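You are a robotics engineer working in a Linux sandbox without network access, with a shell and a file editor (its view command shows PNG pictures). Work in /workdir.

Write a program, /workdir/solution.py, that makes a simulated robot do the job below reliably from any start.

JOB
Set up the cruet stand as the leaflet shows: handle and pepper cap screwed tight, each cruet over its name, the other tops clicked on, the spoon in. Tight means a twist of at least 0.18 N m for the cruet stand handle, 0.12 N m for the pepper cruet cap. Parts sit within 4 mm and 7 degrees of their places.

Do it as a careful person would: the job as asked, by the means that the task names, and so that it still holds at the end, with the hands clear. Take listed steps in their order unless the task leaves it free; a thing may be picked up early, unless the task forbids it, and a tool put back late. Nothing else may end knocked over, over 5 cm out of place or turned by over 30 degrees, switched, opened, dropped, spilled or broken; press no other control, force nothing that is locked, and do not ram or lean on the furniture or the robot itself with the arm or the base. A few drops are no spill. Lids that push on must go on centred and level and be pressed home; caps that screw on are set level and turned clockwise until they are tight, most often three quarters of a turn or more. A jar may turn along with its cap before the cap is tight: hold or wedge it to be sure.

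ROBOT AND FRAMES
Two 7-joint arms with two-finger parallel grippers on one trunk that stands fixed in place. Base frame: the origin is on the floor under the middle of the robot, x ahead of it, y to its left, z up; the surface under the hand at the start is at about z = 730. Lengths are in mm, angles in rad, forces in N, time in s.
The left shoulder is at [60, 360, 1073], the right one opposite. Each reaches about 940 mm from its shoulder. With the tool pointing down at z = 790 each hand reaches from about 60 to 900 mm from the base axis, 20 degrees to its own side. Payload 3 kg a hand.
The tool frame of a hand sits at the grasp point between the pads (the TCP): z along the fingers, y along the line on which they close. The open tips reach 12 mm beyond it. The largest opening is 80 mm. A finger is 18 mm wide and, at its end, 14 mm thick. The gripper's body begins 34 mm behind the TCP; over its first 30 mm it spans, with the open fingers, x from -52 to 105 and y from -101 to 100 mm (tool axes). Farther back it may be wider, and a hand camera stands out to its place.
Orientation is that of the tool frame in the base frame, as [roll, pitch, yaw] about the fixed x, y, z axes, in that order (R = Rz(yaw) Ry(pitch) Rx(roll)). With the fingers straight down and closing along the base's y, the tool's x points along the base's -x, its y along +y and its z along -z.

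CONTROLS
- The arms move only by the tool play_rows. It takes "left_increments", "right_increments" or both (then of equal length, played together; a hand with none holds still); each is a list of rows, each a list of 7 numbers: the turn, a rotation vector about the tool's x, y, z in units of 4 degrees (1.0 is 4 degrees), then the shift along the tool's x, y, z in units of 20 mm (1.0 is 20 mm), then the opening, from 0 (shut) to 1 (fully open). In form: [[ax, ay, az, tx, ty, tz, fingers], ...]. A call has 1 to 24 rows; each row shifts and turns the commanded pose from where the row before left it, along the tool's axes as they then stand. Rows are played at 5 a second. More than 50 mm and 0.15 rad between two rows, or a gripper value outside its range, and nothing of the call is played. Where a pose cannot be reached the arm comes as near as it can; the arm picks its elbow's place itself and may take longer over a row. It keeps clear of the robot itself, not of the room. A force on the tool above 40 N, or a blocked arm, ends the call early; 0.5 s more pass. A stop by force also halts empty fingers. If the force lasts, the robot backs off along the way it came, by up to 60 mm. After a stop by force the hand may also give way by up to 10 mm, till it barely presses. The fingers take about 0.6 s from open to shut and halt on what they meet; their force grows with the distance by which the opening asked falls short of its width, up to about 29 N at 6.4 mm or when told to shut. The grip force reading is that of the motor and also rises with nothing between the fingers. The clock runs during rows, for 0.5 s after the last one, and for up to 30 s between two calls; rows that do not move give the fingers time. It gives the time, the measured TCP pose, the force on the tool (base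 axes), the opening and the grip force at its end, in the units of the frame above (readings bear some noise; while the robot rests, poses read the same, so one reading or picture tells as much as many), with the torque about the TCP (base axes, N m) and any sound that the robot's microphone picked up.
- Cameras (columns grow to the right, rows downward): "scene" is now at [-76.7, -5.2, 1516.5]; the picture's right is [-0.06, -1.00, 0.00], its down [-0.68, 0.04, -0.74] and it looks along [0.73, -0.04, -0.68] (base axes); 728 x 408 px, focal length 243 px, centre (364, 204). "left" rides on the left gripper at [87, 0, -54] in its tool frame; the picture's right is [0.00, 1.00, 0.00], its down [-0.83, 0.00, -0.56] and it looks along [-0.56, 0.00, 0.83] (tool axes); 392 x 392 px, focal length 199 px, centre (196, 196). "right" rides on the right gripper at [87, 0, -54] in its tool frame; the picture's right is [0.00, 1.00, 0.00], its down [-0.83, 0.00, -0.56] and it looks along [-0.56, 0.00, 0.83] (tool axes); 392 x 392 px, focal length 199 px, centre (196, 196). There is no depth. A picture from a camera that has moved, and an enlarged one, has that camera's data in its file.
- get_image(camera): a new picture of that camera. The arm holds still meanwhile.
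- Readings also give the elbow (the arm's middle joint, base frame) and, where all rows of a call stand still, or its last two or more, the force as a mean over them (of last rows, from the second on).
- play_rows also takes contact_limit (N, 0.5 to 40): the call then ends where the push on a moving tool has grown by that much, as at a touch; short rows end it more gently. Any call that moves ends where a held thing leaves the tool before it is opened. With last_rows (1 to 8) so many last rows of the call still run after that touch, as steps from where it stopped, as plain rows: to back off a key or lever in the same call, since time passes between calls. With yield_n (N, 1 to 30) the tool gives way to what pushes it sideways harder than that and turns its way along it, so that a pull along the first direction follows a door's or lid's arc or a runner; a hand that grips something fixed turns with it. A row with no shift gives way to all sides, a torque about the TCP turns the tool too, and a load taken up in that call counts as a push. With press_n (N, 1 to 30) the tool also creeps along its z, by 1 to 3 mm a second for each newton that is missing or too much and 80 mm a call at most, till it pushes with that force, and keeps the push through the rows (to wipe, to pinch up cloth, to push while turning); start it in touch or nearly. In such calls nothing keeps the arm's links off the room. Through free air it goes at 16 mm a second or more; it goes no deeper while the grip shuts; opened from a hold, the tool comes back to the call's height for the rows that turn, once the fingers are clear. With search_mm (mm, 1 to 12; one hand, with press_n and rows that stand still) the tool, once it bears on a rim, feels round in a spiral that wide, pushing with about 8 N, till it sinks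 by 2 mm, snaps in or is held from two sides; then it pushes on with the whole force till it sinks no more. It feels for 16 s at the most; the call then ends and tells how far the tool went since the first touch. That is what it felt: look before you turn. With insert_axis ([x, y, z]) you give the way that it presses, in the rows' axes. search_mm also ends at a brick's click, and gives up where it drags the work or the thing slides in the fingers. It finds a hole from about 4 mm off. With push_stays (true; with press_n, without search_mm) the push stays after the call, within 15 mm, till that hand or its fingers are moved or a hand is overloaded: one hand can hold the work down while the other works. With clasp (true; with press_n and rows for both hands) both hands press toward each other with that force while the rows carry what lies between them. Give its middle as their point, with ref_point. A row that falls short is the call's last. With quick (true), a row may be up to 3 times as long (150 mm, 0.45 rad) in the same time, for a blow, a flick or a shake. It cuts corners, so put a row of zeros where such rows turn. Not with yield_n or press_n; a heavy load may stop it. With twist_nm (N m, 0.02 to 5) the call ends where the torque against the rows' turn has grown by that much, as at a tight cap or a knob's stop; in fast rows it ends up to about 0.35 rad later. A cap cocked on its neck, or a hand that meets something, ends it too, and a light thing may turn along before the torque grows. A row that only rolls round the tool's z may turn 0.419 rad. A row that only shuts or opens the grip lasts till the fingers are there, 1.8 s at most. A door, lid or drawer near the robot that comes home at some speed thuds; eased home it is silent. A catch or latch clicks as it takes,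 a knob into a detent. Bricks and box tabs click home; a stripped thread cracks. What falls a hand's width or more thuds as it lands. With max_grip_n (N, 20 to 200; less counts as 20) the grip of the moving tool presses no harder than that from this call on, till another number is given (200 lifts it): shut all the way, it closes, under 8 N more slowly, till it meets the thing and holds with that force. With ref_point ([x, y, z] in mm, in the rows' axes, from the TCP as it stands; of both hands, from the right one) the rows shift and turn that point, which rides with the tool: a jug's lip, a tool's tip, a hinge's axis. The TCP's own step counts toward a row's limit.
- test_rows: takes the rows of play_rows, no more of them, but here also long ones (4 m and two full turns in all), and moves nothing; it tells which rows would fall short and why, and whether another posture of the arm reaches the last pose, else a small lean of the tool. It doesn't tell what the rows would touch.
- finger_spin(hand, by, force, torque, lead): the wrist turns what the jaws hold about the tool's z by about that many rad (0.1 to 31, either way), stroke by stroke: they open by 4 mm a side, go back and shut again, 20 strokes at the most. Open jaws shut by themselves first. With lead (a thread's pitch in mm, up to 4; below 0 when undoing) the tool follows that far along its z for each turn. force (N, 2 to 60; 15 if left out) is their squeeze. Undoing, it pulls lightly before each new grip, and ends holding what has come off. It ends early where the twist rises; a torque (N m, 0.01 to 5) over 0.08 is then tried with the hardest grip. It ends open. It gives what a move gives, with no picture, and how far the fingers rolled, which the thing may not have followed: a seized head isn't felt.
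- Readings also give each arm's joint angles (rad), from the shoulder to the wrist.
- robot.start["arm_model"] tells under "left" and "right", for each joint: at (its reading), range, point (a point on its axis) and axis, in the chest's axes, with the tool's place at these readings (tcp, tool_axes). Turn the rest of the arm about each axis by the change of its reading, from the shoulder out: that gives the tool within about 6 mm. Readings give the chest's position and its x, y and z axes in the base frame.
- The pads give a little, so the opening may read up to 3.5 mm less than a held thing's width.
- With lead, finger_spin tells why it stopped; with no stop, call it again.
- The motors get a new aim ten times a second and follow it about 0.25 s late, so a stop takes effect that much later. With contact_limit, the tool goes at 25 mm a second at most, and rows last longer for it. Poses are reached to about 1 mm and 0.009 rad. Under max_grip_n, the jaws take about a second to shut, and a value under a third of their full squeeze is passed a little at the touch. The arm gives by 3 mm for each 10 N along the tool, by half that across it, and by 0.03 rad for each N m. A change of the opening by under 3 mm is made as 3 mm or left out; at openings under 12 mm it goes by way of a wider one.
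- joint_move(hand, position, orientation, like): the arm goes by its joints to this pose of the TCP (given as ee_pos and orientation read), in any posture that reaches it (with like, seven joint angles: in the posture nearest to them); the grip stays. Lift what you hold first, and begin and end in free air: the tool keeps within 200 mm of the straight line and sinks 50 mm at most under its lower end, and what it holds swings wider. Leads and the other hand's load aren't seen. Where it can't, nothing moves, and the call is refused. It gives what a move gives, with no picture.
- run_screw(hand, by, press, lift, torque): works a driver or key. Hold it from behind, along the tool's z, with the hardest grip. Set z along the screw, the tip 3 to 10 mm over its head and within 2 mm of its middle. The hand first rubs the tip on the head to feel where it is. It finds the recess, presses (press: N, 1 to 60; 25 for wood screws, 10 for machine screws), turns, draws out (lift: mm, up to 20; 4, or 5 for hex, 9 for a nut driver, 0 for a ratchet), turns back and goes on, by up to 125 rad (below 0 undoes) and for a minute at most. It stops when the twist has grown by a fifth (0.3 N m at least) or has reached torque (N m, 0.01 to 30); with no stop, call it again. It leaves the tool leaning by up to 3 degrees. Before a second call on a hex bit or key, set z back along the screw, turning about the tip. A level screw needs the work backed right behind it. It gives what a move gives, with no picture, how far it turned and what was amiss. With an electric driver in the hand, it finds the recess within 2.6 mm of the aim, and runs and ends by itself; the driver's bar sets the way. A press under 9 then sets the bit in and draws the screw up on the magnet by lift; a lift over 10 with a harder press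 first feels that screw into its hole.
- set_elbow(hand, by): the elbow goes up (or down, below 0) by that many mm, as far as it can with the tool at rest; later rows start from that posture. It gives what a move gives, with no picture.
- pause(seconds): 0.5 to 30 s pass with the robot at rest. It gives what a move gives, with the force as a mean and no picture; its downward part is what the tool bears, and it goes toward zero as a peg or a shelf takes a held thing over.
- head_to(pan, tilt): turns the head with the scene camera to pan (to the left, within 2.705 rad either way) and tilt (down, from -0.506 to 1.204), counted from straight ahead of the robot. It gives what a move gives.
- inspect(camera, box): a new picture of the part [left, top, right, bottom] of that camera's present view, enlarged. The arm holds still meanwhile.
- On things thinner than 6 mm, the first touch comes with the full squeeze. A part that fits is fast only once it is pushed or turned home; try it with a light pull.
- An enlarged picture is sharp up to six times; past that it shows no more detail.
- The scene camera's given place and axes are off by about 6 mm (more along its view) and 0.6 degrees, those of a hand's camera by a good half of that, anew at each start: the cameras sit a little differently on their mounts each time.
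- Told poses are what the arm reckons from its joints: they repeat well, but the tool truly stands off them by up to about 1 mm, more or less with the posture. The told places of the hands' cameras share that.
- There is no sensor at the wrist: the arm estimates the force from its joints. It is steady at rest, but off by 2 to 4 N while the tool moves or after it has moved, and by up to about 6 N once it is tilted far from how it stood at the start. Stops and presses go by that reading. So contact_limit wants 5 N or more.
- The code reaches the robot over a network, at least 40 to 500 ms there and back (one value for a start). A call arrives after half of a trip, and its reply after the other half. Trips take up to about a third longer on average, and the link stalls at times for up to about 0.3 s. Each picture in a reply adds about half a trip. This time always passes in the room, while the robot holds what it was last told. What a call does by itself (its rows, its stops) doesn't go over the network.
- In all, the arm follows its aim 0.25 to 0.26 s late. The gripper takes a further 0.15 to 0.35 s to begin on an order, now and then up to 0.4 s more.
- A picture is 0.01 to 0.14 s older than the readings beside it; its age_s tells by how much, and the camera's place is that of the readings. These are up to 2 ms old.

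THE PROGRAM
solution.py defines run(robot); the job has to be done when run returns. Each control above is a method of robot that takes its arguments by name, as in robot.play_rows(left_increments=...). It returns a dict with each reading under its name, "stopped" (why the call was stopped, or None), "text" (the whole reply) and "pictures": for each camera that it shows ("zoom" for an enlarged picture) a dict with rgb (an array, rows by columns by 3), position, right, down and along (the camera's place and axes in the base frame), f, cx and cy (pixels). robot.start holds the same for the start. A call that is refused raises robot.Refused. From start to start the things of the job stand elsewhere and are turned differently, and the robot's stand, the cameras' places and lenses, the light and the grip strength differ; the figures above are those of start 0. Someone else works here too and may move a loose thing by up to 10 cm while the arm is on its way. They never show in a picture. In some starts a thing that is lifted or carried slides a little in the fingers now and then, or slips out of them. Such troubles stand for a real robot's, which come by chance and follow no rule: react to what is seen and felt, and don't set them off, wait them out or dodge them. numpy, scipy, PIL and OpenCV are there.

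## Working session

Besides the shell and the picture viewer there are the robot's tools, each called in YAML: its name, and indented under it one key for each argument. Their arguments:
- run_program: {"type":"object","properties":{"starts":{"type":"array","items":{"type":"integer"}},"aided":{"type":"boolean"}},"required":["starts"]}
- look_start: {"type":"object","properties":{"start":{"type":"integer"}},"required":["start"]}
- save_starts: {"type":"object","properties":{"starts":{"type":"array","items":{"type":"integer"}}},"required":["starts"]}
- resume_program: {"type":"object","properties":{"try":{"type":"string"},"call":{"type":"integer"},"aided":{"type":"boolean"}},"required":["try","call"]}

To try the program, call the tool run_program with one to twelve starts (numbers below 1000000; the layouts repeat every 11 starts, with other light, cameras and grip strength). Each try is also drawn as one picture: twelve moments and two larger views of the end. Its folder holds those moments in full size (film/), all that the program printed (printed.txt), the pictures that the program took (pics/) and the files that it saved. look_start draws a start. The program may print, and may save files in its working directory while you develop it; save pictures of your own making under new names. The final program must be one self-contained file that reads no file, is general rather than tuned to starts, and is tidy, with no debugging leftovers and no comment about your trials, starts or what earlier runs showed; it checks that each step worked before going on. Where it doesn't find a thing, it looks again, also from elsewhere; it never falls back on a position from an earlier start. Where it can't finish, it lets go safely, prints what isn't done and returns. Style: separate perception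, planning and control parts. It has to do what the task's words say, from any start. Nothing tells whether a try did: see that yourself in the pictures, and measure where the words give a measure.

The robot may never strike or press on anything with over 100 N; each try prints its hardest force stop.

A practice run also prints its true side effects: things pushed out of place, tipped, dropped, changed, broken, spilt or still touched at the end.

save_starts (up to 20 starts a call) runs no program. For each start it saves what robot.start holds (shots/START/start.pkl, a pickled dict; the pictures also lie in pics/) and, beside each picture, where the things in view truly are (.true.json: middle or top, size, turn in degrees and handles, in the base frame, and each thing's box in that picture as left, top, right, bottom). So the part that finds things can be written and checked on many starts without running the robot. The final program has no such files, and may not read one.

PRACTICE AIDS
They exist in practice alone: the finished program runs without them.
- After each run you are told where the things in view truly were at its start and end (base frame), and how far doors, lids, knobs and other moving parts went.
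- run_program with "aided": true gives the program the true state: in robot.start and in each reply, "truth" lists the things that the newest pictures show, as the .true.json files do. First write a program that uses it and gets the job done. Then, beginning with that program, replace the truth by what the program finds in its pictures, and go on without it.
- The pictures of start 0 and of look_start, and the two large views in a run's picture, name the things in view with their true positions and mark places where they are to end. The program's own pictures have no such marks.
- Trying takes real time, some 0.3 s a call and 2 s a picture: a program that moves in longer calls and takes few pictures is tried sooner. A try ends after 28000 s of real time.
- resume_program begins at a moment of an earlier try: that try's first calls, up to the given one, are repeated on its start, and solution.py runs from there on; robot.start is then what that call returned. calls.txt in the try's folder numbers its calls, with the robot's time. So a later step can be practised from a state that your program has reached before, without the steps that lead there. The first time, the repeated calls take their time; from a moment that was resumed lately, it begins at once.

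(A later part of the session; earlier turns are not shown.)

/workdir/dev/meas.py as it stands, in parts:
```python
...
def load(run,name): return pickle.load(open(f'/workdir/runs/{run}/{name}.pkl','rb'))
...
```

View /workdir/tmp/a.png

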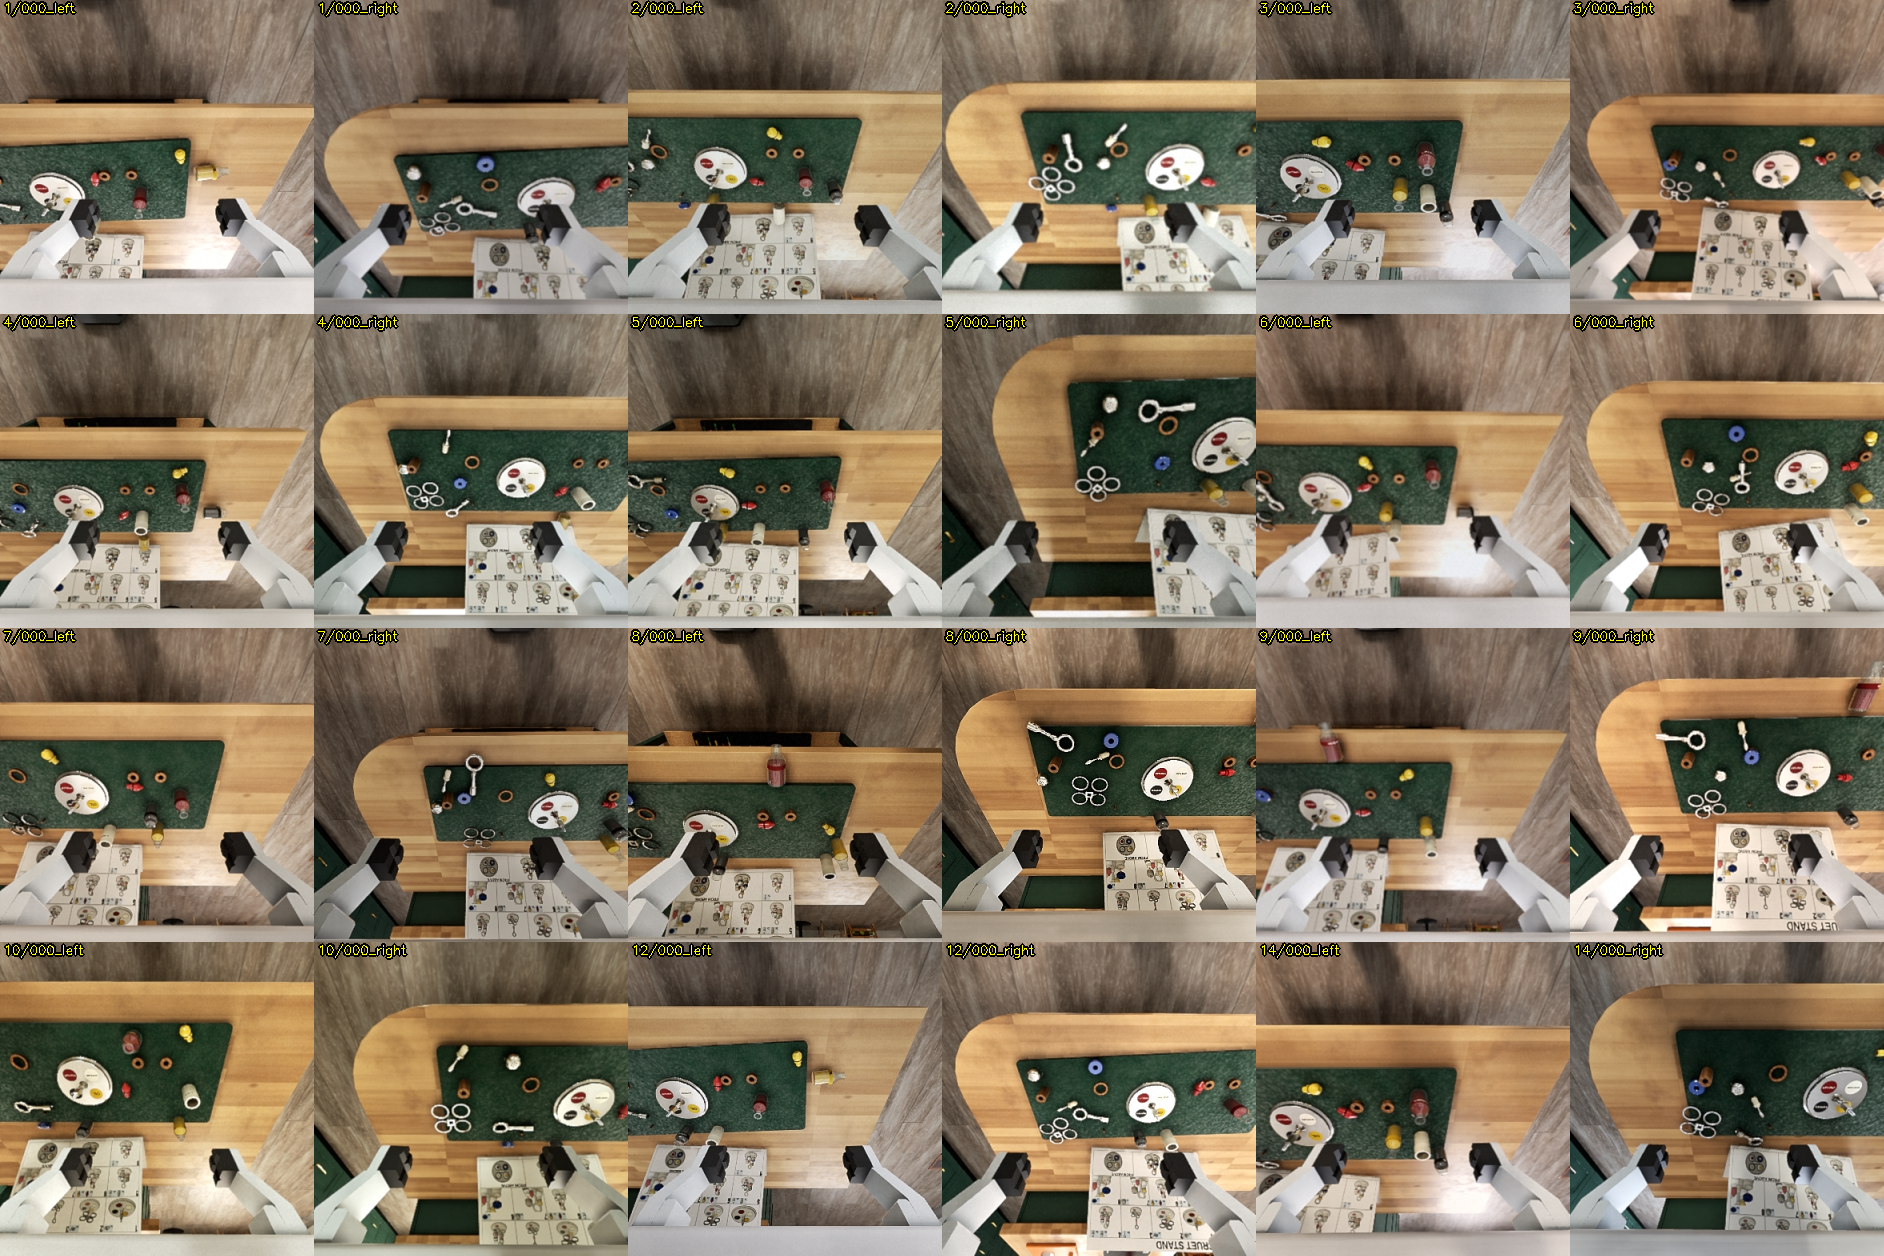

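```bash
mkdir -p /workdir/src; cd /workdir; python3 - <<'E'
import json,glob
for i in (0,1,12,2,13,4,15):
    seen={}
    for f in glob.glob(f'shots/{i}/pics/*.true.json'):
        d=json.load(open(f)); d=d if isinstance(d,list) else d.get('things',d)
        for t in d: seen[t['name']]=t
    for n in ('green baize board','cruet stand leaflet','oil cruet'):
        if n in seen: t=seen[n]; print(i,n,t['centre'],t['size'],t['yaw'],t.get('tilt'),t.get('foot_top_z'))
E
cat > src/a_geometry.py <<'E'
"""Sets up a cruet stand with two arms and their hand cameras.

The program has five parts: geometry and the shapes of the things, perception
(outlines of those shapes fitted to pictures), planning (grasps, put-down spots
and ways that keep clear of everything), control (the robot's calls) and the job
itself.  Lengths are in mm, angles in degrees unless a name says otherwise, and
poses are 4 x 4 matrices in the base frame.
"""
from collections import namedtuple

import cv2
import numpy as np
from scipy.ndimage import maximum_filter
from scipy.optimize import least_squares
from scipy.spatial import cKDTree
from scipy.spatial.transform import Rotation

# =============================================================================
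# Geometry
# =============================================================================

X, Y, UP = np.eye(3)


def unit(v):
    v = np.asarray(v, float)
    return v / (np.linalg.norm(v, axis=-1, keepdims=True) + 1e-12)


def dot(a, b):
    return (a * b).sum(-1)


def pose_of(rotation=np.eye(3), position=(0, 0, 0)):
    rotation, position = np.asarray(rotation), np.asarray(position)
    pose = np.zeros(np.broadcast_shapes(rotation.shape[:-2], position.shape[:-1]) + (4, 4))
    pose[..., :3, :3], pose[..., :3, 3], pose[..., 3, 3] = rotation, position, 1
    return pose


def shift(*vector):
    return pose_of(position=np.hstack(vector))


def turn(axis, angle, about=(0, 0, 0)):
    """The turn by an angle (or several) round an axis through a point."""
    vector = np.multiply.outer(np.radians(angle), axis)
    rotation = Rotation.from_rotvec(vector).as_matrix()
    return pose_of(rotation, about - rotation @ np.asarray(about, float))


def inverse(pose):
    rotation = np.swapaxes(pose[..., :3, :3], -1, -2)
    return pose_of(rotation, -(rotation @ pose[..., :3, 3:])[..., 0])


def carry(pose, points):
    return np.asarray(points) @ np.swapaxes(pose[..., :3, :3], -1, -2) + (
        pose[:3, 3] if pose.ndim == 2 else pose[..., None, :3, 3])


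def aligning(a, b):
    """The shortest turn that takes direction a to direction b."""
    axis = np.cross(a, b)
    return turn(unit(axis) if np.linalg.norm(axis) > 1e-6 else X, angle_between(a, b))


def angle_between(a, b):
    return np.degrees(np.arccos(np.clip(dot(unit(a), unit(b)), -1, 1)))


def heading(vector):
    return np.degrees(np.arctan2(vector[..., 1], vector[..., 0]))


def wrap(angle, period=360.0):
    return (angle + period / 2) % period - period / 2


def step_between(a, b):
    """The shift (base axes) and the rotation vector (a's axes, rad) from pose a to pose b."""
    return b[:3, 3] - a[:3, 3], Rotation.from_matrix(a[:3, :3].T @ b[:3, :3]).as_rotvec()


def subdivide(poses, length, angle):
    """Poses along a chain of straight pieces, at most that far apart, without the first."""
    chain = []
    for a, b in zip(poses, poses[1:]):
        move, spin = step_between(a, b)
        count = int(np.ceil(max(np.linalg.norm(move) / length,
                                np.degrees(np.linalg.norm(spin)) / angle, 1e-6)))
        parts = np.arange(1, count + 1)[:, None] / count
        chain.extend(pose_of(a[:3, :3] @ Rotation.from_rotvec(parts * spin).as_matrix(),
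                             a[:3, 3] + parts * move))
    return np.array(chain)


def pointing(azimuth, lean, roll=0):
    """A tool whose fingers lean from straight down toward an azimuth.

    With roll 0 the camera is on the low, near side; with roll 180 on the high, far side.
    """
    return turn(UP, azimuth) @ turn(Y, 180 - np.asarray(lean)) @ turn(UP, roll)


def placed(pose, position):
    return pose_of(pose[..., :3, :3], position)


# =============================================================================
# Shapes
# =============================================================================

YELLOW, RED, BLACK, CREAM, BLUE, STEEL, WOOD, BAIZE, PAPER, CLEAR = range(10)

# Where two faces meet: point, direction, both normals, the way across, both colours, length.
Seams = namedtuple("Seams", "point tangent normal_a normal_b across colour_a colour_b length")
# What a camera sees of the seams: `inside` is the colour on the side that `outward` leaves.
Outline = namedtuple("Outline", "point tangent outward inside length")


def joined(records):
    return type(records[0])(*map(np.concatenate, zip(*records)))


def selected(record, which):
    return type(record)(*(field[which] for field in record))


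class Turned:
    """A round solid, from its profile: (radius, height, colour of the next stretch) points."""

    CELL, RIM = 0.25, 4.0

    def __init__(self, profile, place=np.eye(4)):
        self.place = place
        self.corners = np.array([p[:2] for p in profile], float)
        self.colours = []
        for p in profile[:-1]:
            self.colours.append(p[2] if len(p) > 2 else self.colours[-1])
        self.opaque = any(colour != CLEAR for colour in self.colours)
        self.low = np.array([0, self.corners[:, 1].min() - self.RIM])
        self.high = self.corners.max(0) + self.RIM
        cells = np.stack(np.meshgrid(*(np.arange(a, b + 1, self.CELL)
                                       for a, b in zip(self.low, self.high)), indexing="ij"), -1)
        nearest, inside = np.inf, False
        for a, b in zip(self.corners, np.roll(self.corners, -1, 0)):
            if a[0] or b[0]:
                along = np.clip((cells - a) @ (b - a) / (dot(b - a, b - a) + 1e-9), 0, 1)
                nearest = np.minimum(nearest, np.linalg.norm(
                    cells - a - along[..., None] * (b - a), axis=-1))
            if a[1] != b[1]:
                crossing = a[0] + (cells[..., 1] - a[1]) * (b[0] - a[0]) / (b[1] - a[1])
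                inside = inside ^ (((a[1] > cells[..., 1]) != (b[1] > cells[..., 1]))
                                   & (cells[..., 0] < crossing))
        self.table = np.where(inside, -nearest, nearest).astype(np.float32)

    def distance(self, points):
        flat = np.stack([np.hypot(points[..., 0], points[..., 1]), points[..., 2]], -1)
        near = np.clip(flat, self.low, self.high)
        cell = ((near - self.low) / self.CELL + 0.5).astype(int)
        value, beyond = self.table[cell[..., 0], cell[..., 1]], np.linalg.norm(flat - near, axis=-1)
        return np.where(beyond > 0, np.hypot(value, beyond), value)

    @staticmethod
    def spun(flat, angles):
        return np.stack([flat[0] * np.cos(angles), flat[0] * np.sin(angles),
                         np.full_like(angles, flat[1])], -1)

    def stations(self, spacing):
        """Points along the profile, with the number of their stretch and their length."""
        for i, (a, b) in enumerate(zip(self.corners, self.corners[1:])):
            count = int(np.ceil(np.linalg.norm(b - a) / spacing))
            for k in range(count):
                yield a + (b - a) * (k + 0.5) / count, i, np.linalg.norm(b - a) / count

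    def surface(self, spacing):
        rings = [*self.corners, *(flat for flat, _, length in self.stations(spacing)
                                  if length > spacing / 2)]
        return np.concatenate([
            self.spun(flat, np.linspace(0, 2 * np.pi, 1 + int(6.3 * flat[0] / spacing), False))
            for flat in rings])

    def seams(self):
        runs = unit(np.diff(self.corners, axis=0))
        normals = runs[:, ::-1] * [1, -1]
        closed = np.allclose(self.corners[0], self.corners[-1])
        found = []

        def add(flat, angles, tangent, a, b, spread, length):
            same = np.ones(len(angles))
            found.append(Seams(
                self.spun(flat, angles), tangent, self.spun(normals[a], angles - spread),
                self.spun(normals[b], angles + spread), self.spun(runs[a] + runs[b], angles),
                same.astype(int) * self.colours[a], same.astype(int) * self.colours[b],
                same * length))

        for i in range(0 if closed else 1, len(runs)):
            radius = self.corners[i, 0]
            angles = np.linspace(0, 2 * np.pi, int(np.clip(3 * radius, 8, 90)), False)
            add(self.corners[i], angles, self.spun([1, 0], angles + np.pi / 2), i - 1, i, 0,
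                2 * np.pi * radius / len(angles))
        angles = np.linspace(0, 2 * np.pi, 48, False)
        for flat, i, length in self.stations(2.5):
            if abs(runs[i, 1]) > 0.05:
                add(flat, angles, self.spun(runs[i], angles), i, i, np.pi / 48, length)
        return joined(found)


class Block:
    """A box between two corners."""

    opaque = True

    def __init__(self, low, high, colour=CLEAR, place=np.eye(4)):
        self.place = place @ shift(np.add(low, high) / 2)
        self.half, self.colour = np.abs(np.subtract(high, low)) / 2, colour

    def distance(self, points):
        out = np.abs(points) - self.half
        return np.linalg.norm(np.maximum(out, 0), axis=-1) + np.minimum(out.max(-1), 0)

    def surface(self, spacing):
        spacing = max(spacing, self.half.max() / 20)
        grid = np.stack(np.meshgrid(*(np.linspace(-h, h, 2 + int(2 * h / spacing))
                                      for h in self.half)), -1).reshape(-1, 3)
        return grid[self.distance(grid) > -1e-6]

    def seams(self):
        found = []
        for along in range(3):
            tangent, a, b = np.roll(np.eye(3), -along, 0)
            count = int(np.clip(self.half[along], 1, 60))
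            stations = (np.arange(count)[:, None] + 0.5) / count * 2 - 1
            for side_a, side_b in ((a, b), (a, -b), (-a, b), (-a, -b)):
                same = np.ones((count, 1))
                found.append(Seams(
                    (stations * tangent + side_a + side_b) * self.half, same * tangent,
                    same * side_a, same * side_b, same * (side_b - side_a),
                    *[np.full(count, self.colour)] * 2,
                    np.full(count, 2 * self.half[along] / count)))
        return joined(found)


class Shape:
    """A rigid thing made of solids; z is its axis and its foot is at z = 0."""

    def __init__(self, *solids, is_round=False):
        self.solids, self.is_round = solids, is_round
        self.frames = [inverse(solid.place) for solid in solids]
        self.points = np.concatenate([carry(s.place, s.surface(3.5)) for s in solids])
        self.centre = (self.points.min(0) + self.points.max(0)) / 2 * (UP if is_round else 1)
        self.radius = np.linalg.norm(self.points - self.centre, axis=1).max()
        seams = []
        for solid in solids:
            own, rotation = solid.seams(), solid.place[:3, :3].T
            seams.append(Seams(carry(solid.place, own.point),
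                               *(vector @ rotation for vector in own[1:5]), *own[5:]))
        self.seams = joined(seams)
        self.known_outlines = {}

    def distance(self, points, opaque_only=False):
        return np.min([solid.distance(carry(frame, points))
                       for solid, frame in zip(self.solids, self.frames)
                       if solid.opaque or not opaque_only], 0)

    def blocks(self, origins, rays, start=1.5):
        """Which of the rays run into the opaque part of the shape."""
        along = dot(self.centre - origins, rays)
        chord = self.radius ** 2 - dot(self.centre - origins, self.centre - origins) + along ** 2
        half = np.sqrt(np.maximum(chord, 0))
        reach, end = np.maximum(along - half, start), along + half
        hit = np.zeros(len(origins), bool)
        live = np.flatnonzero((chord > 0) & (reach < end))
        while len(live):
            gap = self.distance(origins[live] + reach[live, None] * rays[live], True)
            hit[live[gap < -0.3]] = True
            reach[live] += np.maximum(gap, 1.5)
            live = live[~hit[live] & (reach[live] < end[live])]
        return hit

    def outline(self, eye):
        """The silhouettes and colour borders seen from a point in the shape's own frame."""
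        s = self.seams
        ray = eye - s.point
        front_a, front_b = dot(ray, s.normal_a) > 0, dot(ray, s.normal_b) > 0
        rim = front_a != front_b
        border = front_a & front_b & (s.colour_a != s.colour_b)
        first = np.where(rim, front_a, s.colour_a < s.colour_b)
        outward = np.where(rim[:, None], s.normal_a + s.normal_b,
                           np.where(first[:, None], s.across, -s.across))
        keep = np.flatnonzero(rim | border)
        lines = selected(Outline(s.point, s.tangent, unit(outward),
                                 np.where(first, s.colour_a, s.colour_b), s.length), keep)
        ray, rim = unit(ray[keep]), rim[keep]
        hidden = self.blocks(lines.point, ray)
        hidden |= rim & self.blocks(lines.point + 0.6 * lines.outward, -ray)
        return selected(lines, ~hidden)

    def rough_outline(self, direction, count=48):
        """Some coloured points of the outline from afar; kept for the next time."""
        spin = turn(UP, heading(direction) * self.is_round)[:3, :3]
        key = tuple(np.round(direction @ spin * 8))
        if key not in self.known_outlines:
            lines = self.outline(self.centre + 500 * unit(key))
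            lines = selected(lines, lines.inside != CLEAR)
            total = np.cumsum(lines.length * np.linalg.norm(
                np.cross(lines.tangent, unit(key)), axis=1))
            marks = (np.arange(count) + 0.5) / count * total[-1]
            self.known_outlines[key] = selected(lines, np.searchsorted(total, marks))
        lines = self.known_outlines[key]
        return Outline(*(vector @ spin.T for vector in lines[:3]), *lines[3:])


Body = namedtuple("Body", "shape pose")
E
```

```text
0 green baize board [741.0, -47.0, 758.0] [740.0, 300.0, 56.0] -91.0 0 [730.0, 786.0]
0 oil cruet [793.0, 218.0, 784.0] [38.0, 38.0, 84.0] -1.0 0 [742.0, 826.0]
1 green baize board [758.0, 14.0, 758.0] [740.0, 300.0, 56.0] -87.0 0 [730.0, 786.0]
1 oil cruet [683.0, 438.0, 747.0] [38.0, 38.0, 84.0] 9.0 92 [720.0, 774.0]
12 green baize board [758.0, 14.0, 758.0] [740.0, 300.0, 56.0] -87.0 0 [730.0, 786.0]
12 oil cruet [683.0, 438.0, 747.0] [38.0, 38.0, 84.0] 9.0 92 [720.0, 774.0]
2 green baize board [725.0, 91.0, 758.0] [740.0, 300.0, 56.0] -90.0 0 [730.0, 786.0]
2 oil cruet [844.0, 43.0, 784.0] [38.0, 38.0, 84.0] 103.0 0 [742.0, 826.0]
13 green baize board [725.0, 91.0, 758.0] [740.0, 300.0, 56.0] -90.0 0 [730.0, 786.0]
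13 oil cruet [844.0, 43.0, 784.0] [38.0, 38.0, 84.0] 103.0 0 [742.0, 826.0]
4 green baize board [745.0, 40.0, 758.0] [740.0, 300.0, 56.0] -90.0 0 [730.0, 786.0]
4 oil cruet [953.0, 232.0, 754.0] [38.0, 38.0, 84.0] 96.0 83 [722.0, 786.0]
15 green baize board [745.0, 40.0, 758.0] [740.0, 300.0, 56.0] -90.0 0 [730.0, 786.0]
15 oil cruet [953.0, 232.0, 754.0] [38.0, 38.0, 84.0] 96.0 83 [722.0, 786.0]
```

```bash
cd /workdir; cat > src/b_parts.py <<'E'


# =============================================================================
# The things of the job, and the gripper
# =============================================================================

PITCH = 28.28           # each name lies this far from the post, along and across the base
PLATE = 14.0            # height of the base's plate
BOARD_THICKNESS = 12.0
NAMES = {"oil cruet": (YELLOW, 1, 1), "pepper cruet": (BLACK, 1, -1),
         "mustard cruet": (CREAM, -1, 1), "vinegar cruet": (RED, -1, -1)}


def spot(radius, colour, x, y, z):
    return Turned([(radius + 0.5, 0, STEEL), (radius, 0, colour), (0, 0)], shift(x, y, z))


def cruet(colour, level, *glass):
    filling = Turned([(0, 3, colour), (level, 3), (level, 40, CLEAR), (19.1, 40, colour),
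                      (19.1, 50, CLEAR), (level, 50, colour), (0, 50)])
    return filling, Turned([(0, 0, CLEAR), (17.5, 0), (19, 1.5), (19, 52), *glass])


def stopper(colour, *head):
    return Turned([(0, 0, colour), (4.5, 0), (6.15, 1.7), (6.15, 12), (10, 12), (10, 14.5),
                   (5, 15.5), *head])


def cap(z=0.0):
    holes = [(0, 0)] + [(5.5 * np.cos(a), 5.5 * np.sin(a)) for a in np.arange(6) * np.pi / 3]
    return (Turned([(0, 12, STEEL), (14, 12), (14, 0), (17, 0), (17, 14), (15.5, 19.5),
                    (12, 23.5), (8, 26), (0, 26)], shift(0, 0, z)),
            *(spot(1.2, BLACK, x, y, z + 26) for x, y in holes[:1]))


def holder(inner, outer, height, x, y):
    return Shape(Turned([(inner, 0, WOOD), (outer, 0), (outer, height), (inner, height),
                         (inner, 0)]), is_round=True), shift(x, y, 0)


BOTTLE_NECK = (10.5, 68), (10.5, 84), (7.7, 84), (6.5, 82.5), (6.5, 68), (0, 68)
PEPPER = cruet(BLACK, 17, (13.5, 58), (13.5, 70), (0, 70))
RING = [(19.7, 0, STEEL), (23.5, 0), (23.5, 9), (20.7, 9), (19.7, 8), (19.7, 0)]
BOW = [(19.4 + 3.8 * np.cos(a), 3.8 * np.sin(a), STEEL) for a in np.linspace(0, 2 * np.pi, 13)]

BASE = Shape(
    Turned([(0, 0, STEEL), (74, 0), (74, 6), (69, PLATE), (12, PLATE), (7.5, 22), (7.5, 38),
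            (9, 45), (0, 45)]),
    Block((-5.5, -5.5, 45), (5.5, 5.5, 65), STEEL),
    Turned([(0, 65, STEEL), (3, 65), (3, 80), (0, 80)]),
    *(spot(17.85, colour, i * PITCH, j * PITCH, PLATE) for colour, i, j in NAMES.values()))
BOARD = Shape(Block((-150, -370, -BOARD_THICKNESS), (150, 370, 0), BAIZE))
HOLDERS = [holder(6.5, 14, 12, -55, 150), holder(6.5, 14, 12, -55, 225),
           holder(14.5, 20, 8, -57, -150), holder(5.3, 13, 44, -45, -315),
           holder(0, 2.5, 14, 100, -145)]

# anchor: a point deep in the part's colour.  bands: (from, to, radius) where it may be gripped.
# host and seat: what it goes on, and where.  depth: how far it goes in.
Part = namedtuple("Part", "shape colour anchor bands host seat depth")


def on_name(name, shape, anchor, *bands):
    colour, i, j = NAMES[name]
    return Part(Shape(*shape, is_round=True), colour, (0, 0, anchor), bands, "base",
                shift(i * PITCH, j * PITCH, PLATE), 40)


PARTS = {
    "frame": Part(
        Shape(Block((-10.3, -10.3, 0), (10.3, 10.3, 21), STEEL),
              *(Turned(RING, shift(i * PITCH, j * PITCH, 0)) for _, i, j in NAMES.values())),
        STEEL, (0, 8, 20), [(9.5, 21, 10.3)], "base", shift(0, 0, 45), 35),
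    "handle": Part(
        Shape(Turned([(0, 0, STEEL), (9, 0), (9, 22), (6.2, 28), (4.9, 36), (4.9, 55), (7.5, 66),
                      (3, 75), (0, 75)]),
              Turned(BOW, shift(0, 0, 92) @ turn(X, 90))),
        STEEL, (0, 0, 45), [(1, 22, 9), (34, 56, 4.9)], "base", shift(0, 0, 66), 14),
    "oil cruet": on_name("oil cruet", cruet(YELLOW, 16.5, *BOTTLE_NECK), 30,
                         (2, 52, 19.1), (68, 84, 10.5)),
    "vinegar cruet": on_name("vinegar cruet", cruet(RED, 16.5, *BOTTLE_NECK), 30,
                             (2, 52, 19.1), (68, 84, 10.5)),
    "pepper cruet": on_name("pepper cruet", PEPPER, 30, (2, 52, 19.1), (58, 70, 13.5)),
    "mustard cruet": on_name(
        "mustard cruet", [Turned([(0, 0, CREAM), (17.5, 0), (19, 1.5), (19, 64), (15.5, 64),
                                  (14.5, 63), (14.5, 35, CLEAR), (0, 35)])], 30, (2, 64, 19)),
    "oil stopper": Part(
        Shape(stopper(YELLOW, (8.7, 18.5), (11.5, 24.5), (11.5, 31), (6, 37), (0, 37)),
              is_round=True),
        YELLOW, (0, 0, 27), [(24.5, 31, 11.5)], "oil cruet", shift(0, 0, 72), 12),
    "vinegar stopper": Part(
        Shape(stopper(RED, (10.5, 19), (10.5, 29), (2, 43), (0, 43)), is_round=True),
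        RED, (0, 0, 24), [(19, 29, 10.5)], "vinegar cruet", shift(0, 0, 72), 12),
    "pepper cap": Part(Shape(*cap(), is_round=True), STEEL, (0, 0, 22), [(0, 14, 17)],
                       "pepper cruet", shift(0, 0, 60), 10),
    "mustard lid": Part(
        Shape(Turned([(5.2, 0, BLUE), (13, 0), (14, 1), (14, 5), (19, 5), (19, 14), (17, 16),
                      (7, 16), (5.2, 14.2), (5.2, 0)]), is_round=True),
        BLUE, (0, 0, 10), [(5, 14, 19)], "mustard cruet", shift(0, 0, 59), 5),
    "spoon": Part(
        Shape(Turned([(0, 0, STEEL), (1.5, 0), (4.2, 5), (4.2, 10), (1.7, 18), (1.7, 34),
                      (4.8, 37), (4.8, 42.5, CREAM), (8.5, 42.5), (8.5, 44.5), (6.4, 47),
                      (6.8, 64), (3, 68), (0, 68)]), is_round=True),
        CREAM, (0, 0, 55), [(47, 64, 6.7)], "mustard lid", shift(0, 0, -26.5), 42.5),
}
CAPPED = PARTS["pepper cruet"]._replace(shape=Shape(*PEPPER, *cap(60), is_round=True),
                                        bands=[(2, 52, 19.1), (60, 74, 17)])

# In the tool frame; the finger is the one on the +y side, with its pad at y = 0.
FINGER = [Block((-9, 0, -6), (9, 14, 12)), Block((-10, 0.5, -14), (10, 20, -6)),
          Block((-10.5, 1, -34), (10.5, 27, -14))]
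PALM = [Block((-21, -101, -70), (21, 101, -34)), Block((-32, -101, -107), (32, 101, -70)),
        Block((-52, -17, -77), (0, 17, -43)), Block((70, -20, -80), (105, 20, -45)),
        Block((0, -10, -100), (80, 10, -70)), Block((-44, -90, -165), (44, 90, -107))]
FINGER_SHAPE, PALM_SHAPE = Shape(*FINGER), Shape(*PALM)


def gripper_bodies(tool, opening):
    return [Body(PALM_SHAPE, tool),
            *(Body(FINGER_SHAPE, tool @ turn(UP, side) @ shift(0, opening / 2, 0))
              for side in (0, 180))]
E
cat > src/kin.py <<'E'


class Kinematics:
    """The postures of one arm, in closed form for a row of angles of its last joint."""

    UPPER, FORE, BEND, OFFSET, HAND = 316.0, 384.0, 82.5, 88.0, 207.0

    def __init__(self, start, hand):
        model = start["arm_model"][hand]
        self.shoulder = np.add(start["chest position"], model["point"][0])
        self.limits = np.array(model["range"])
        self.signs = np.where((np.arange(7) % 2 == 0) & (hand == "left"), -1, 1)

    def postures(self, tools, count):
        """Joint angles, room to the joints' limits, wrist, elbow and wrist axis of each."""
        def inner(a, b):
            return dot(a, b)[..., None]

        def swing(a, b, axis):
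            return np.arctan2(inner(np.cross(a, b), axis), inner(a, b))

        x, y, z, tcp = (tools[:, None, :3, i] for i in range(4))
        q7 = np.linspace(*self.limits[6], count + 2)[None, 1:-1, None] * self.signs[6]
        side = np.sin(q7) * y - np.cos(q7) * x
        wrist = tcp - self.HAND * z - self.OFFSET * side - self.shoulder
        upper, fore = np.hypot(self.UPPER, self.BEND), np.hypot(self.FORE, self.BEND)
        stretch = (inner(wrist, wrist) - upper ** 2 - fore ** 2) / (2 * upper * fore)
        q4 = (np.arccos(np.clip(stretch, -1, 1)) + np.arctan2(self.BEND, self.UPPER)
              + np.arctan2(self.BEND, self.FORE))
        along = self.FORE + self.UPPER * np.cos(q4) + self.BEND * np.sin(q4)
        across = self.BEND * np.cos(q4) - self.UPPER * np.sin(q4) - self.BEND
        cosine = along / np.hypot(inner(wrist, z), inner(wrist, side))
        wrist_axis, found = np.cross(side, z), []
        for flip in (1, -1):
            q6 = np.arctan2(inner(wrist, side), inner(wrist, z))
            q6 = (q6 + flip * np.arccos(np.clip(cosine, -1, 1)) + 1.5) % (2 * np.pi) - 1.5
            forearm = np.cos(q6) * z + np.sin(q6) * side
            normal = (wrist - along * forearm) / across
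            elbow_axis = np.cross(forearm, normal)
            arm = np.cos(q4) * forearm - np.sin(q4) * normal
            q1, q2 = np.arctan2(arm[..., 1:2], arm[..., :1]), np.arccos(np.clip(arm[..., 2:], -1, 1))
            elbow = self.UPPER * arm + self.BEND * np.cross(elbow_axis, arm)
            for q1, q2 in ((q1, q2), (q1 - np.pi * np.sign(q1), -q2)):
                q3 = swing(np.concatenate([-np.sin(q1), np.cos(q1), 0 * q1], -1), elbow_axis, arm)
                q5 = swing(elbow_axis, wrist_axis, forearm)
                joints = np.concatenate([q1, q2, q3, q4, q5, q6, q7 + 0 * q1], -1) * self.signs
                room = np.minimum(joints - self.limits[:, 0], self.limits[:, 1] - joints).min(-1)
                room = np.minimum(room, q4[..., 0] - 0.55)
                found.append((joints, np.where(np.maximum(stretch, cosine)[..., 0] < 1, room, -1),
                              wrist + self.shoulder, elbow + self.shoulder, wrist_axis))
        return [np.concatenate(field, 1) for field in zip(*found)]

    def best(self, tools, near=None, count=36):
        """The easiest posture for each tool pose: its joints, its room and balls round the arm."""
        tools = np.reshape(tools, (-1, 4, 4))
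        joints, room, wrist, elbow, axis = self.postures(tools, count)
        strain = (np.abs(joints) @ [0.2, 0, 0.2, 0, 0.08, 0, 0] - 3 * np.minimum(room, 0.4)
                  - elbow[..., 2] / 500 + 20 * (room < 0.05))
        if near is not None:
            strain += 0.3 * np.abs(joints - near).sum(-1)
        pick = np.arange(len(tools)), strain.argmin(1)
        wrist, elbow, axis = wrist[pick], elbow[pick], axis[pick]
        balls = np.stack([*(tools[:, :3, 3] - back * tools[:, :3, 2] for back in (195, 245)),
                          wrist + 30 * axis, wrist - 30 * axis,
                          *(wrist + (elbow - wrist) * part for part in (0.2, 0.4, 0.7))], 1)
        return joints[pick], room[pick], balls
E
cat > tmp/run.py <<'E'

import pickle
def run(robot):
    st=robot.start; K={h:Kinematics(st,h) for h in ('left','right')}; data={'views':[],'truth':{}}
    mount={}
    def tool(r,h): return pose_of(Rotation.from_euler('xyz',r[h+'_orientation']).as_matrix(),r[h+'_ee_pos'])
    def cam(p): return pose_of(np.stack([p['right'],p['down'],p['along']],1),p['position'])
    for h in K: mount[h]=inverse(tool(st,h))@cam(st['pictures'][h])
    last={'r':st}
    def note(r):
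        for t in r.get('truth',[]): data['truth'][t['name']]=t
    note(st)
    def go(h,T):
        q,m,_=K[h].best(T,near=np.array(last['r'][h+'_joint angles']))
        if m[0]<0.05: print('unreachable',h,T[:3,3].round()); return False
        try: last['r']=robot.joint_move(hand=h,position=T[:3,3].tolist(),orientation=Rotation.from_matrix(T[:3,:3]).as_euler('xyz').tolist(),like=q[0].tolist())
        except robot.Refused as e: print('refused',h,T[:3,3].round(),e); return False
        return True
    def snap(h,tag,P=None,rad=None):
        r=last['r']; T=tool(r,h); c=carry(inverse(T@mount[h]),P) if P is not None else None
        if P is None: a=robot.get_image(camera=h); p=a['pictures'][h]
        else:
            half=np.clip(199*rad/c[2],33,196); u=np.clip(196+199*c[:2]/c[2],half,392-half)
            a=robot.inspect(camera=h,box=[*(u-half),*(u+half)]); p=a['pictures']['zoom']
        note(a); data['views'].append(dict(tag=tag,hand=h,tool=T,opening=r[h+'_gripper_width'],pic=dict(p)))
    def looking(h,P,az,lean,roll,dist,off=10):
        T=pointing(az,lean,roll); C=T@mount[h]; ray=np.cos(np.radians(off))*C[:3,2]-np.sin(np.radians(off))*C[:3,1]
        return placed(T,P-dist*ray-C[:3,3])
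    for h,s in (('left',1),('right',-1)):
        go(h,placed(pointing(0,20,180),(640,s*300,1150))); snap(h,'first')
    B=np.array([*data['truth']['cruet stand base']['centre'][:2],742.])
    for h,s in (('left',1),('right',-1)):
        o='right' if h=='left' else 'left'
        go(o,placed(pointing(0,20,180),(500,-s*450,1150)))
        for cx,cy in ((-20,330),(-70,70)):
            T=pointing(-s*10,20,180); T=placed(T,B+[cx,s*cy,470]-(T@mount[h])[:3,3]); go(h,T)
            for x in (-110,120):
                for y in (110,380): snap(h,'survey',B+[x,s*y,0],165)
            if cy==70: snap(h,'cal',B+[0,0,14],85)
        for az,lean,roll,d in ((-s*20,30,180,260),(-s*85,40,180,270),(s*15,55,180,270),(-s*70,10,0,300),(0,0,0,300),(-s*30,5,180,260)):
            if go(h,looking(h,B+[0,0,14],az,lean,roll,d)): snap(h,'cal',B+[0,0,14],80)
    r=robot.test_rows(right_increments=[[0,0,0,0,0,-2,1],[0,0,10,3,0,0,1]]); print(r)
    r=robot.test_rows(right_increments=[[0,0,0,0,0,-2,1],[0,0,0,30,0,0,1]]); print(r)
    pickle.dump(data,open('data.pkl','wb'))
E
cat src/a_geometry.py src/b_parts.py src/kin.py tmp/run.py > solution.py; time python3 - <<'E'
import pickle,sys; sys.path.insert(0,'/workdir')
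from solution import *
st=pickle.load(open('/workdir/shots/0/start.pkl','rb'))
K=Kinematics(st,'left'); print(K.best(placed(pointing(-60,105),(600,-40,960)))[:2])
for n,p in PARTS.items(): print(n,len(p.shape.points),len(p.shape.seams.point),len(p.shape.outline(np.array([100,50,300.])).point))
print(st['pictures']['left'].keys(), st['pictures']['left']['right'], st['pictures']['left']['position'])
E
```

```text
(array([[ 0.14196522,  0.5646339 ,  0.34352698,  2.16521409,  2.49307462,
         1.37368345, -3.02885568]]), array([0.36926538]))
frame 2594 3128 619
handle 1314 3032 145
oil cruet 1992 3574 290
vinegar cruet 1992 3574 290
pepper cruet 1872 2913 282
mustard cruet 1247 2170 125
oil stopper 450 1292 50
vinegar stopper 406 1346 53
pepper cap 669 1212 75
mustard lid 648 1155 76
spoon 344 1806 66
dict_keys(['position', 'right', 'down', 'along', 'f', 'cx', 'cy', 'age_s', 'rgb']) [3.e-04 1.e+00 4.e-04] [ 440.3  251.9 1114.7]
real	0m1.636s
user	0m1.158s
sys	0m0.222s
```

run_program:
  starts: [22]
  aided: true

```text
start 22: the program ran to its end; ended at 74 s after 54 calls; force stops 0; side effects: none; picture: runs/022_start22/film.png
truly, at the start (base frame, mm): cruet stand base middle [741.0, -47.0, 782.0], turned -91.0 degrees; cruet ring frame middle [839.0, -381.0, 752.0], turned 88.0 degrees; oil cruet middle [793.0, 218.0, 784.0], turned -1.0 degrees; vinegar cruet middle [622.0, 205.0, 784.0], turned -77.0 degrees; pepper cruet middle [873.0, 84.0, 777.0], turned 131.0 degrees; mustard cruet middle [870.0, -26.0, 774.0], turned 7.0 degrees; mustard spoon middle [851.0, -253.0, 751.0], turned -92.0 degrees; cruet stand handle middle [665.0, -277.0, 749.0], turned 36.0 degrees; oil stopper middle [705.0, 306.0, 752.0], turned 164.0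 degrees; vinegar stopper middle [765.0, 67.0, 752.0], turned -2.0 degrees; pepper cruet cap middle [753.0, -216.0, 755.0], turned 173.0 degrees; mustard cruet lid middle [603.0, -395.0, 750.0], turned -141.0 degrees; green baize board middle [741.0, -47.0, 758.0], turned -91.0 degrees
truly, at the end (base frame, mm): cruet stand base middle [741.0, -47.0, 782.0], turned -91.0 degrees; cruet ring frame middle [839.0, -381.0, 752.0], turned 88.0 degrees; oil cruet middle [793.0, 218.0, 784.0], turned -1.0 degrees; vinegar cruet middle [622.0, 205.0, 784.0], turned -77.0 degrees; pepper cruet middle [873.0, 84.0, 777.0], turned 131.0 degrees; mustard cruet middle [870.0, -26.0, 774.0], turned 7.0 degrees; mustard spoon middle [851.0, -253.0, 751.0], turned -92.0 degrees; cruet stand handle middle [665.0, -277.0, 749.0], turned 36.0 degrees; oil stopper middle [705.0, 306.0, 752.0], turned 164.0 degrees; vinegar stopper middle [765.0, 67.0, 752.0], turned -2.0 degrees; pepper cruet cap middle [753.0, -216.0, 755.0], turned 173.0 degrees; mustard cruet lid middle [603.0, -395.0, 750.0], turned -141.0 degrees; green baize board middle [741.0, -47.0, 758.0], turned -91.0 degrees; cruet stand leaflet middle [1077.0, -16.0, 863.0], turned -105.0 degrees
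], 'size': [420.0, 193.0, 265.0], 'yaw': -105.0, 'tilt': 0, 'foot_top_z': [730.0, 995.0]}], 'pictures': {}}
{'stopped': None, 'text': 'right hand would fall short: row 2 (row 2: the arm is stretched; short by 534.0 mm and 0.0 rad; no clear posture reaches the last pose from here)', 'right hand would fall short': 'row 2 (row 2: the arm is stretched; short by 534.0 mm and 0.0 rad; no clear posture reaches the last pose from here)', 'truth': [{'name': 'cruet stand base', 'centre': [741.0, -47.0, 782.0], 'size': [148.0, 148.0, 80.0], 'yaw': -91.0, 'tilt': 0, 'foot_top_z': [742.0, 822.0]}, {'name': 'cruet ring frame', 'centre': [839.0, -381.0, 752.0], 'size': [104.0, 104.0, 21.0], 'yaw': 88.0, 'tilt': 0, 'foot_top_z': [742.0, 763.0]}, {'name': 'oil cruet', 'centre': [793.0, 218.0, 784.0], 'size': [38.0, 38.0, 84.0], 'yaw': -1.0, 'tilt': 0, 'foot_top_z': [742.0, 826.0]}, {'name': 'vinegar cruet', 'centre': [622.0, 205.0, 784.0], 'size': [38.0, 38.0, 84.0], 'yaw': -77.0, 'tilt': 0, 'foot_top_z': [742.0, 826.0]}, {'name': 'pepper cruet', 'centre': [873.0, 84.0, 777.0], 'size': [38.0, 38.0, 70.0], 'yaw': 131.0, 'tilt': 0, 'foot_top_z': [742.0, 812.0]}, {'name': 'mustard cruet', 'centre': [870.0, -26.0, 774.0], 'size': [38.0, 38.0, 64.0], 'yaw': 7.0, 'tilt': 0, 'foot_top_z': [742.0, 806.0]}, {'name': 'mustard spoon', 'centre': [851.0, -253.0, 751.0], 'size': [17.0, 17.0, 68.0], 'yaw': -92.0, 'tilt': 95, 'foot_top_z': [739.0, 764.0]}, {'name': 'cruet stand handle', 'centre': [665.0, -277.0, 749.0], 'size': [48.0, 18.0, 115.0], 'yaw': 36.0, 'tilt': 92, 'foot_top_z': [735.0, 763.0]}, {'name': 'oil stopper', 'centre': [705.0, 306.0, 752.0], 'size': [23.0, 23.0, 37.0], 'yaw': 164.0, 'tilt': 82, 'foot_top_z': [737.0, 768.0]}, {'name': 'vinegar stopper', 'centre': [765.0, 67.0, 752.0], 'size':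 [21.0, 21.0, 43.0], 'yaw': -2.0, 'tilt': 91, 'foot_top_z': [740.0, 765.0]}, {'name': 'pepper cruet cap', 'centre': [753.0, -216.0, 755.0], 'size': [34.0, 34.0, 26.0], 'yaw': 173.0, 'tilt': 0, 'foot_top_z': [742.0, 768.0]}, {'name': 'mustard cruet lid', 'centre': [603.0, -395.0, 750.0], 'size': [38.0, 38.0, 16.0], 'yaw': -141.0, 'tilt': 0, 'foot_top_z': [742.0, 758.0]}, {'name': 'green baize board', 'centre': [741.0, -47.0, 758.0], 'size': [740.0, 300.0, 56.0], 'yaw': -91.0, 'tilt': 0, 'foot_top_z': [730.0, 786.0]}, {'name': 'cruet stand leaflet', 'centre': [1077.0, -16.0, 863.0], 'size': [420.0, 193.0, 265.0], 'yaw': -105.0, 'tilt': 0, 'foot_top_z': [730.0, 995.0]}], 'pictures': {}}
```

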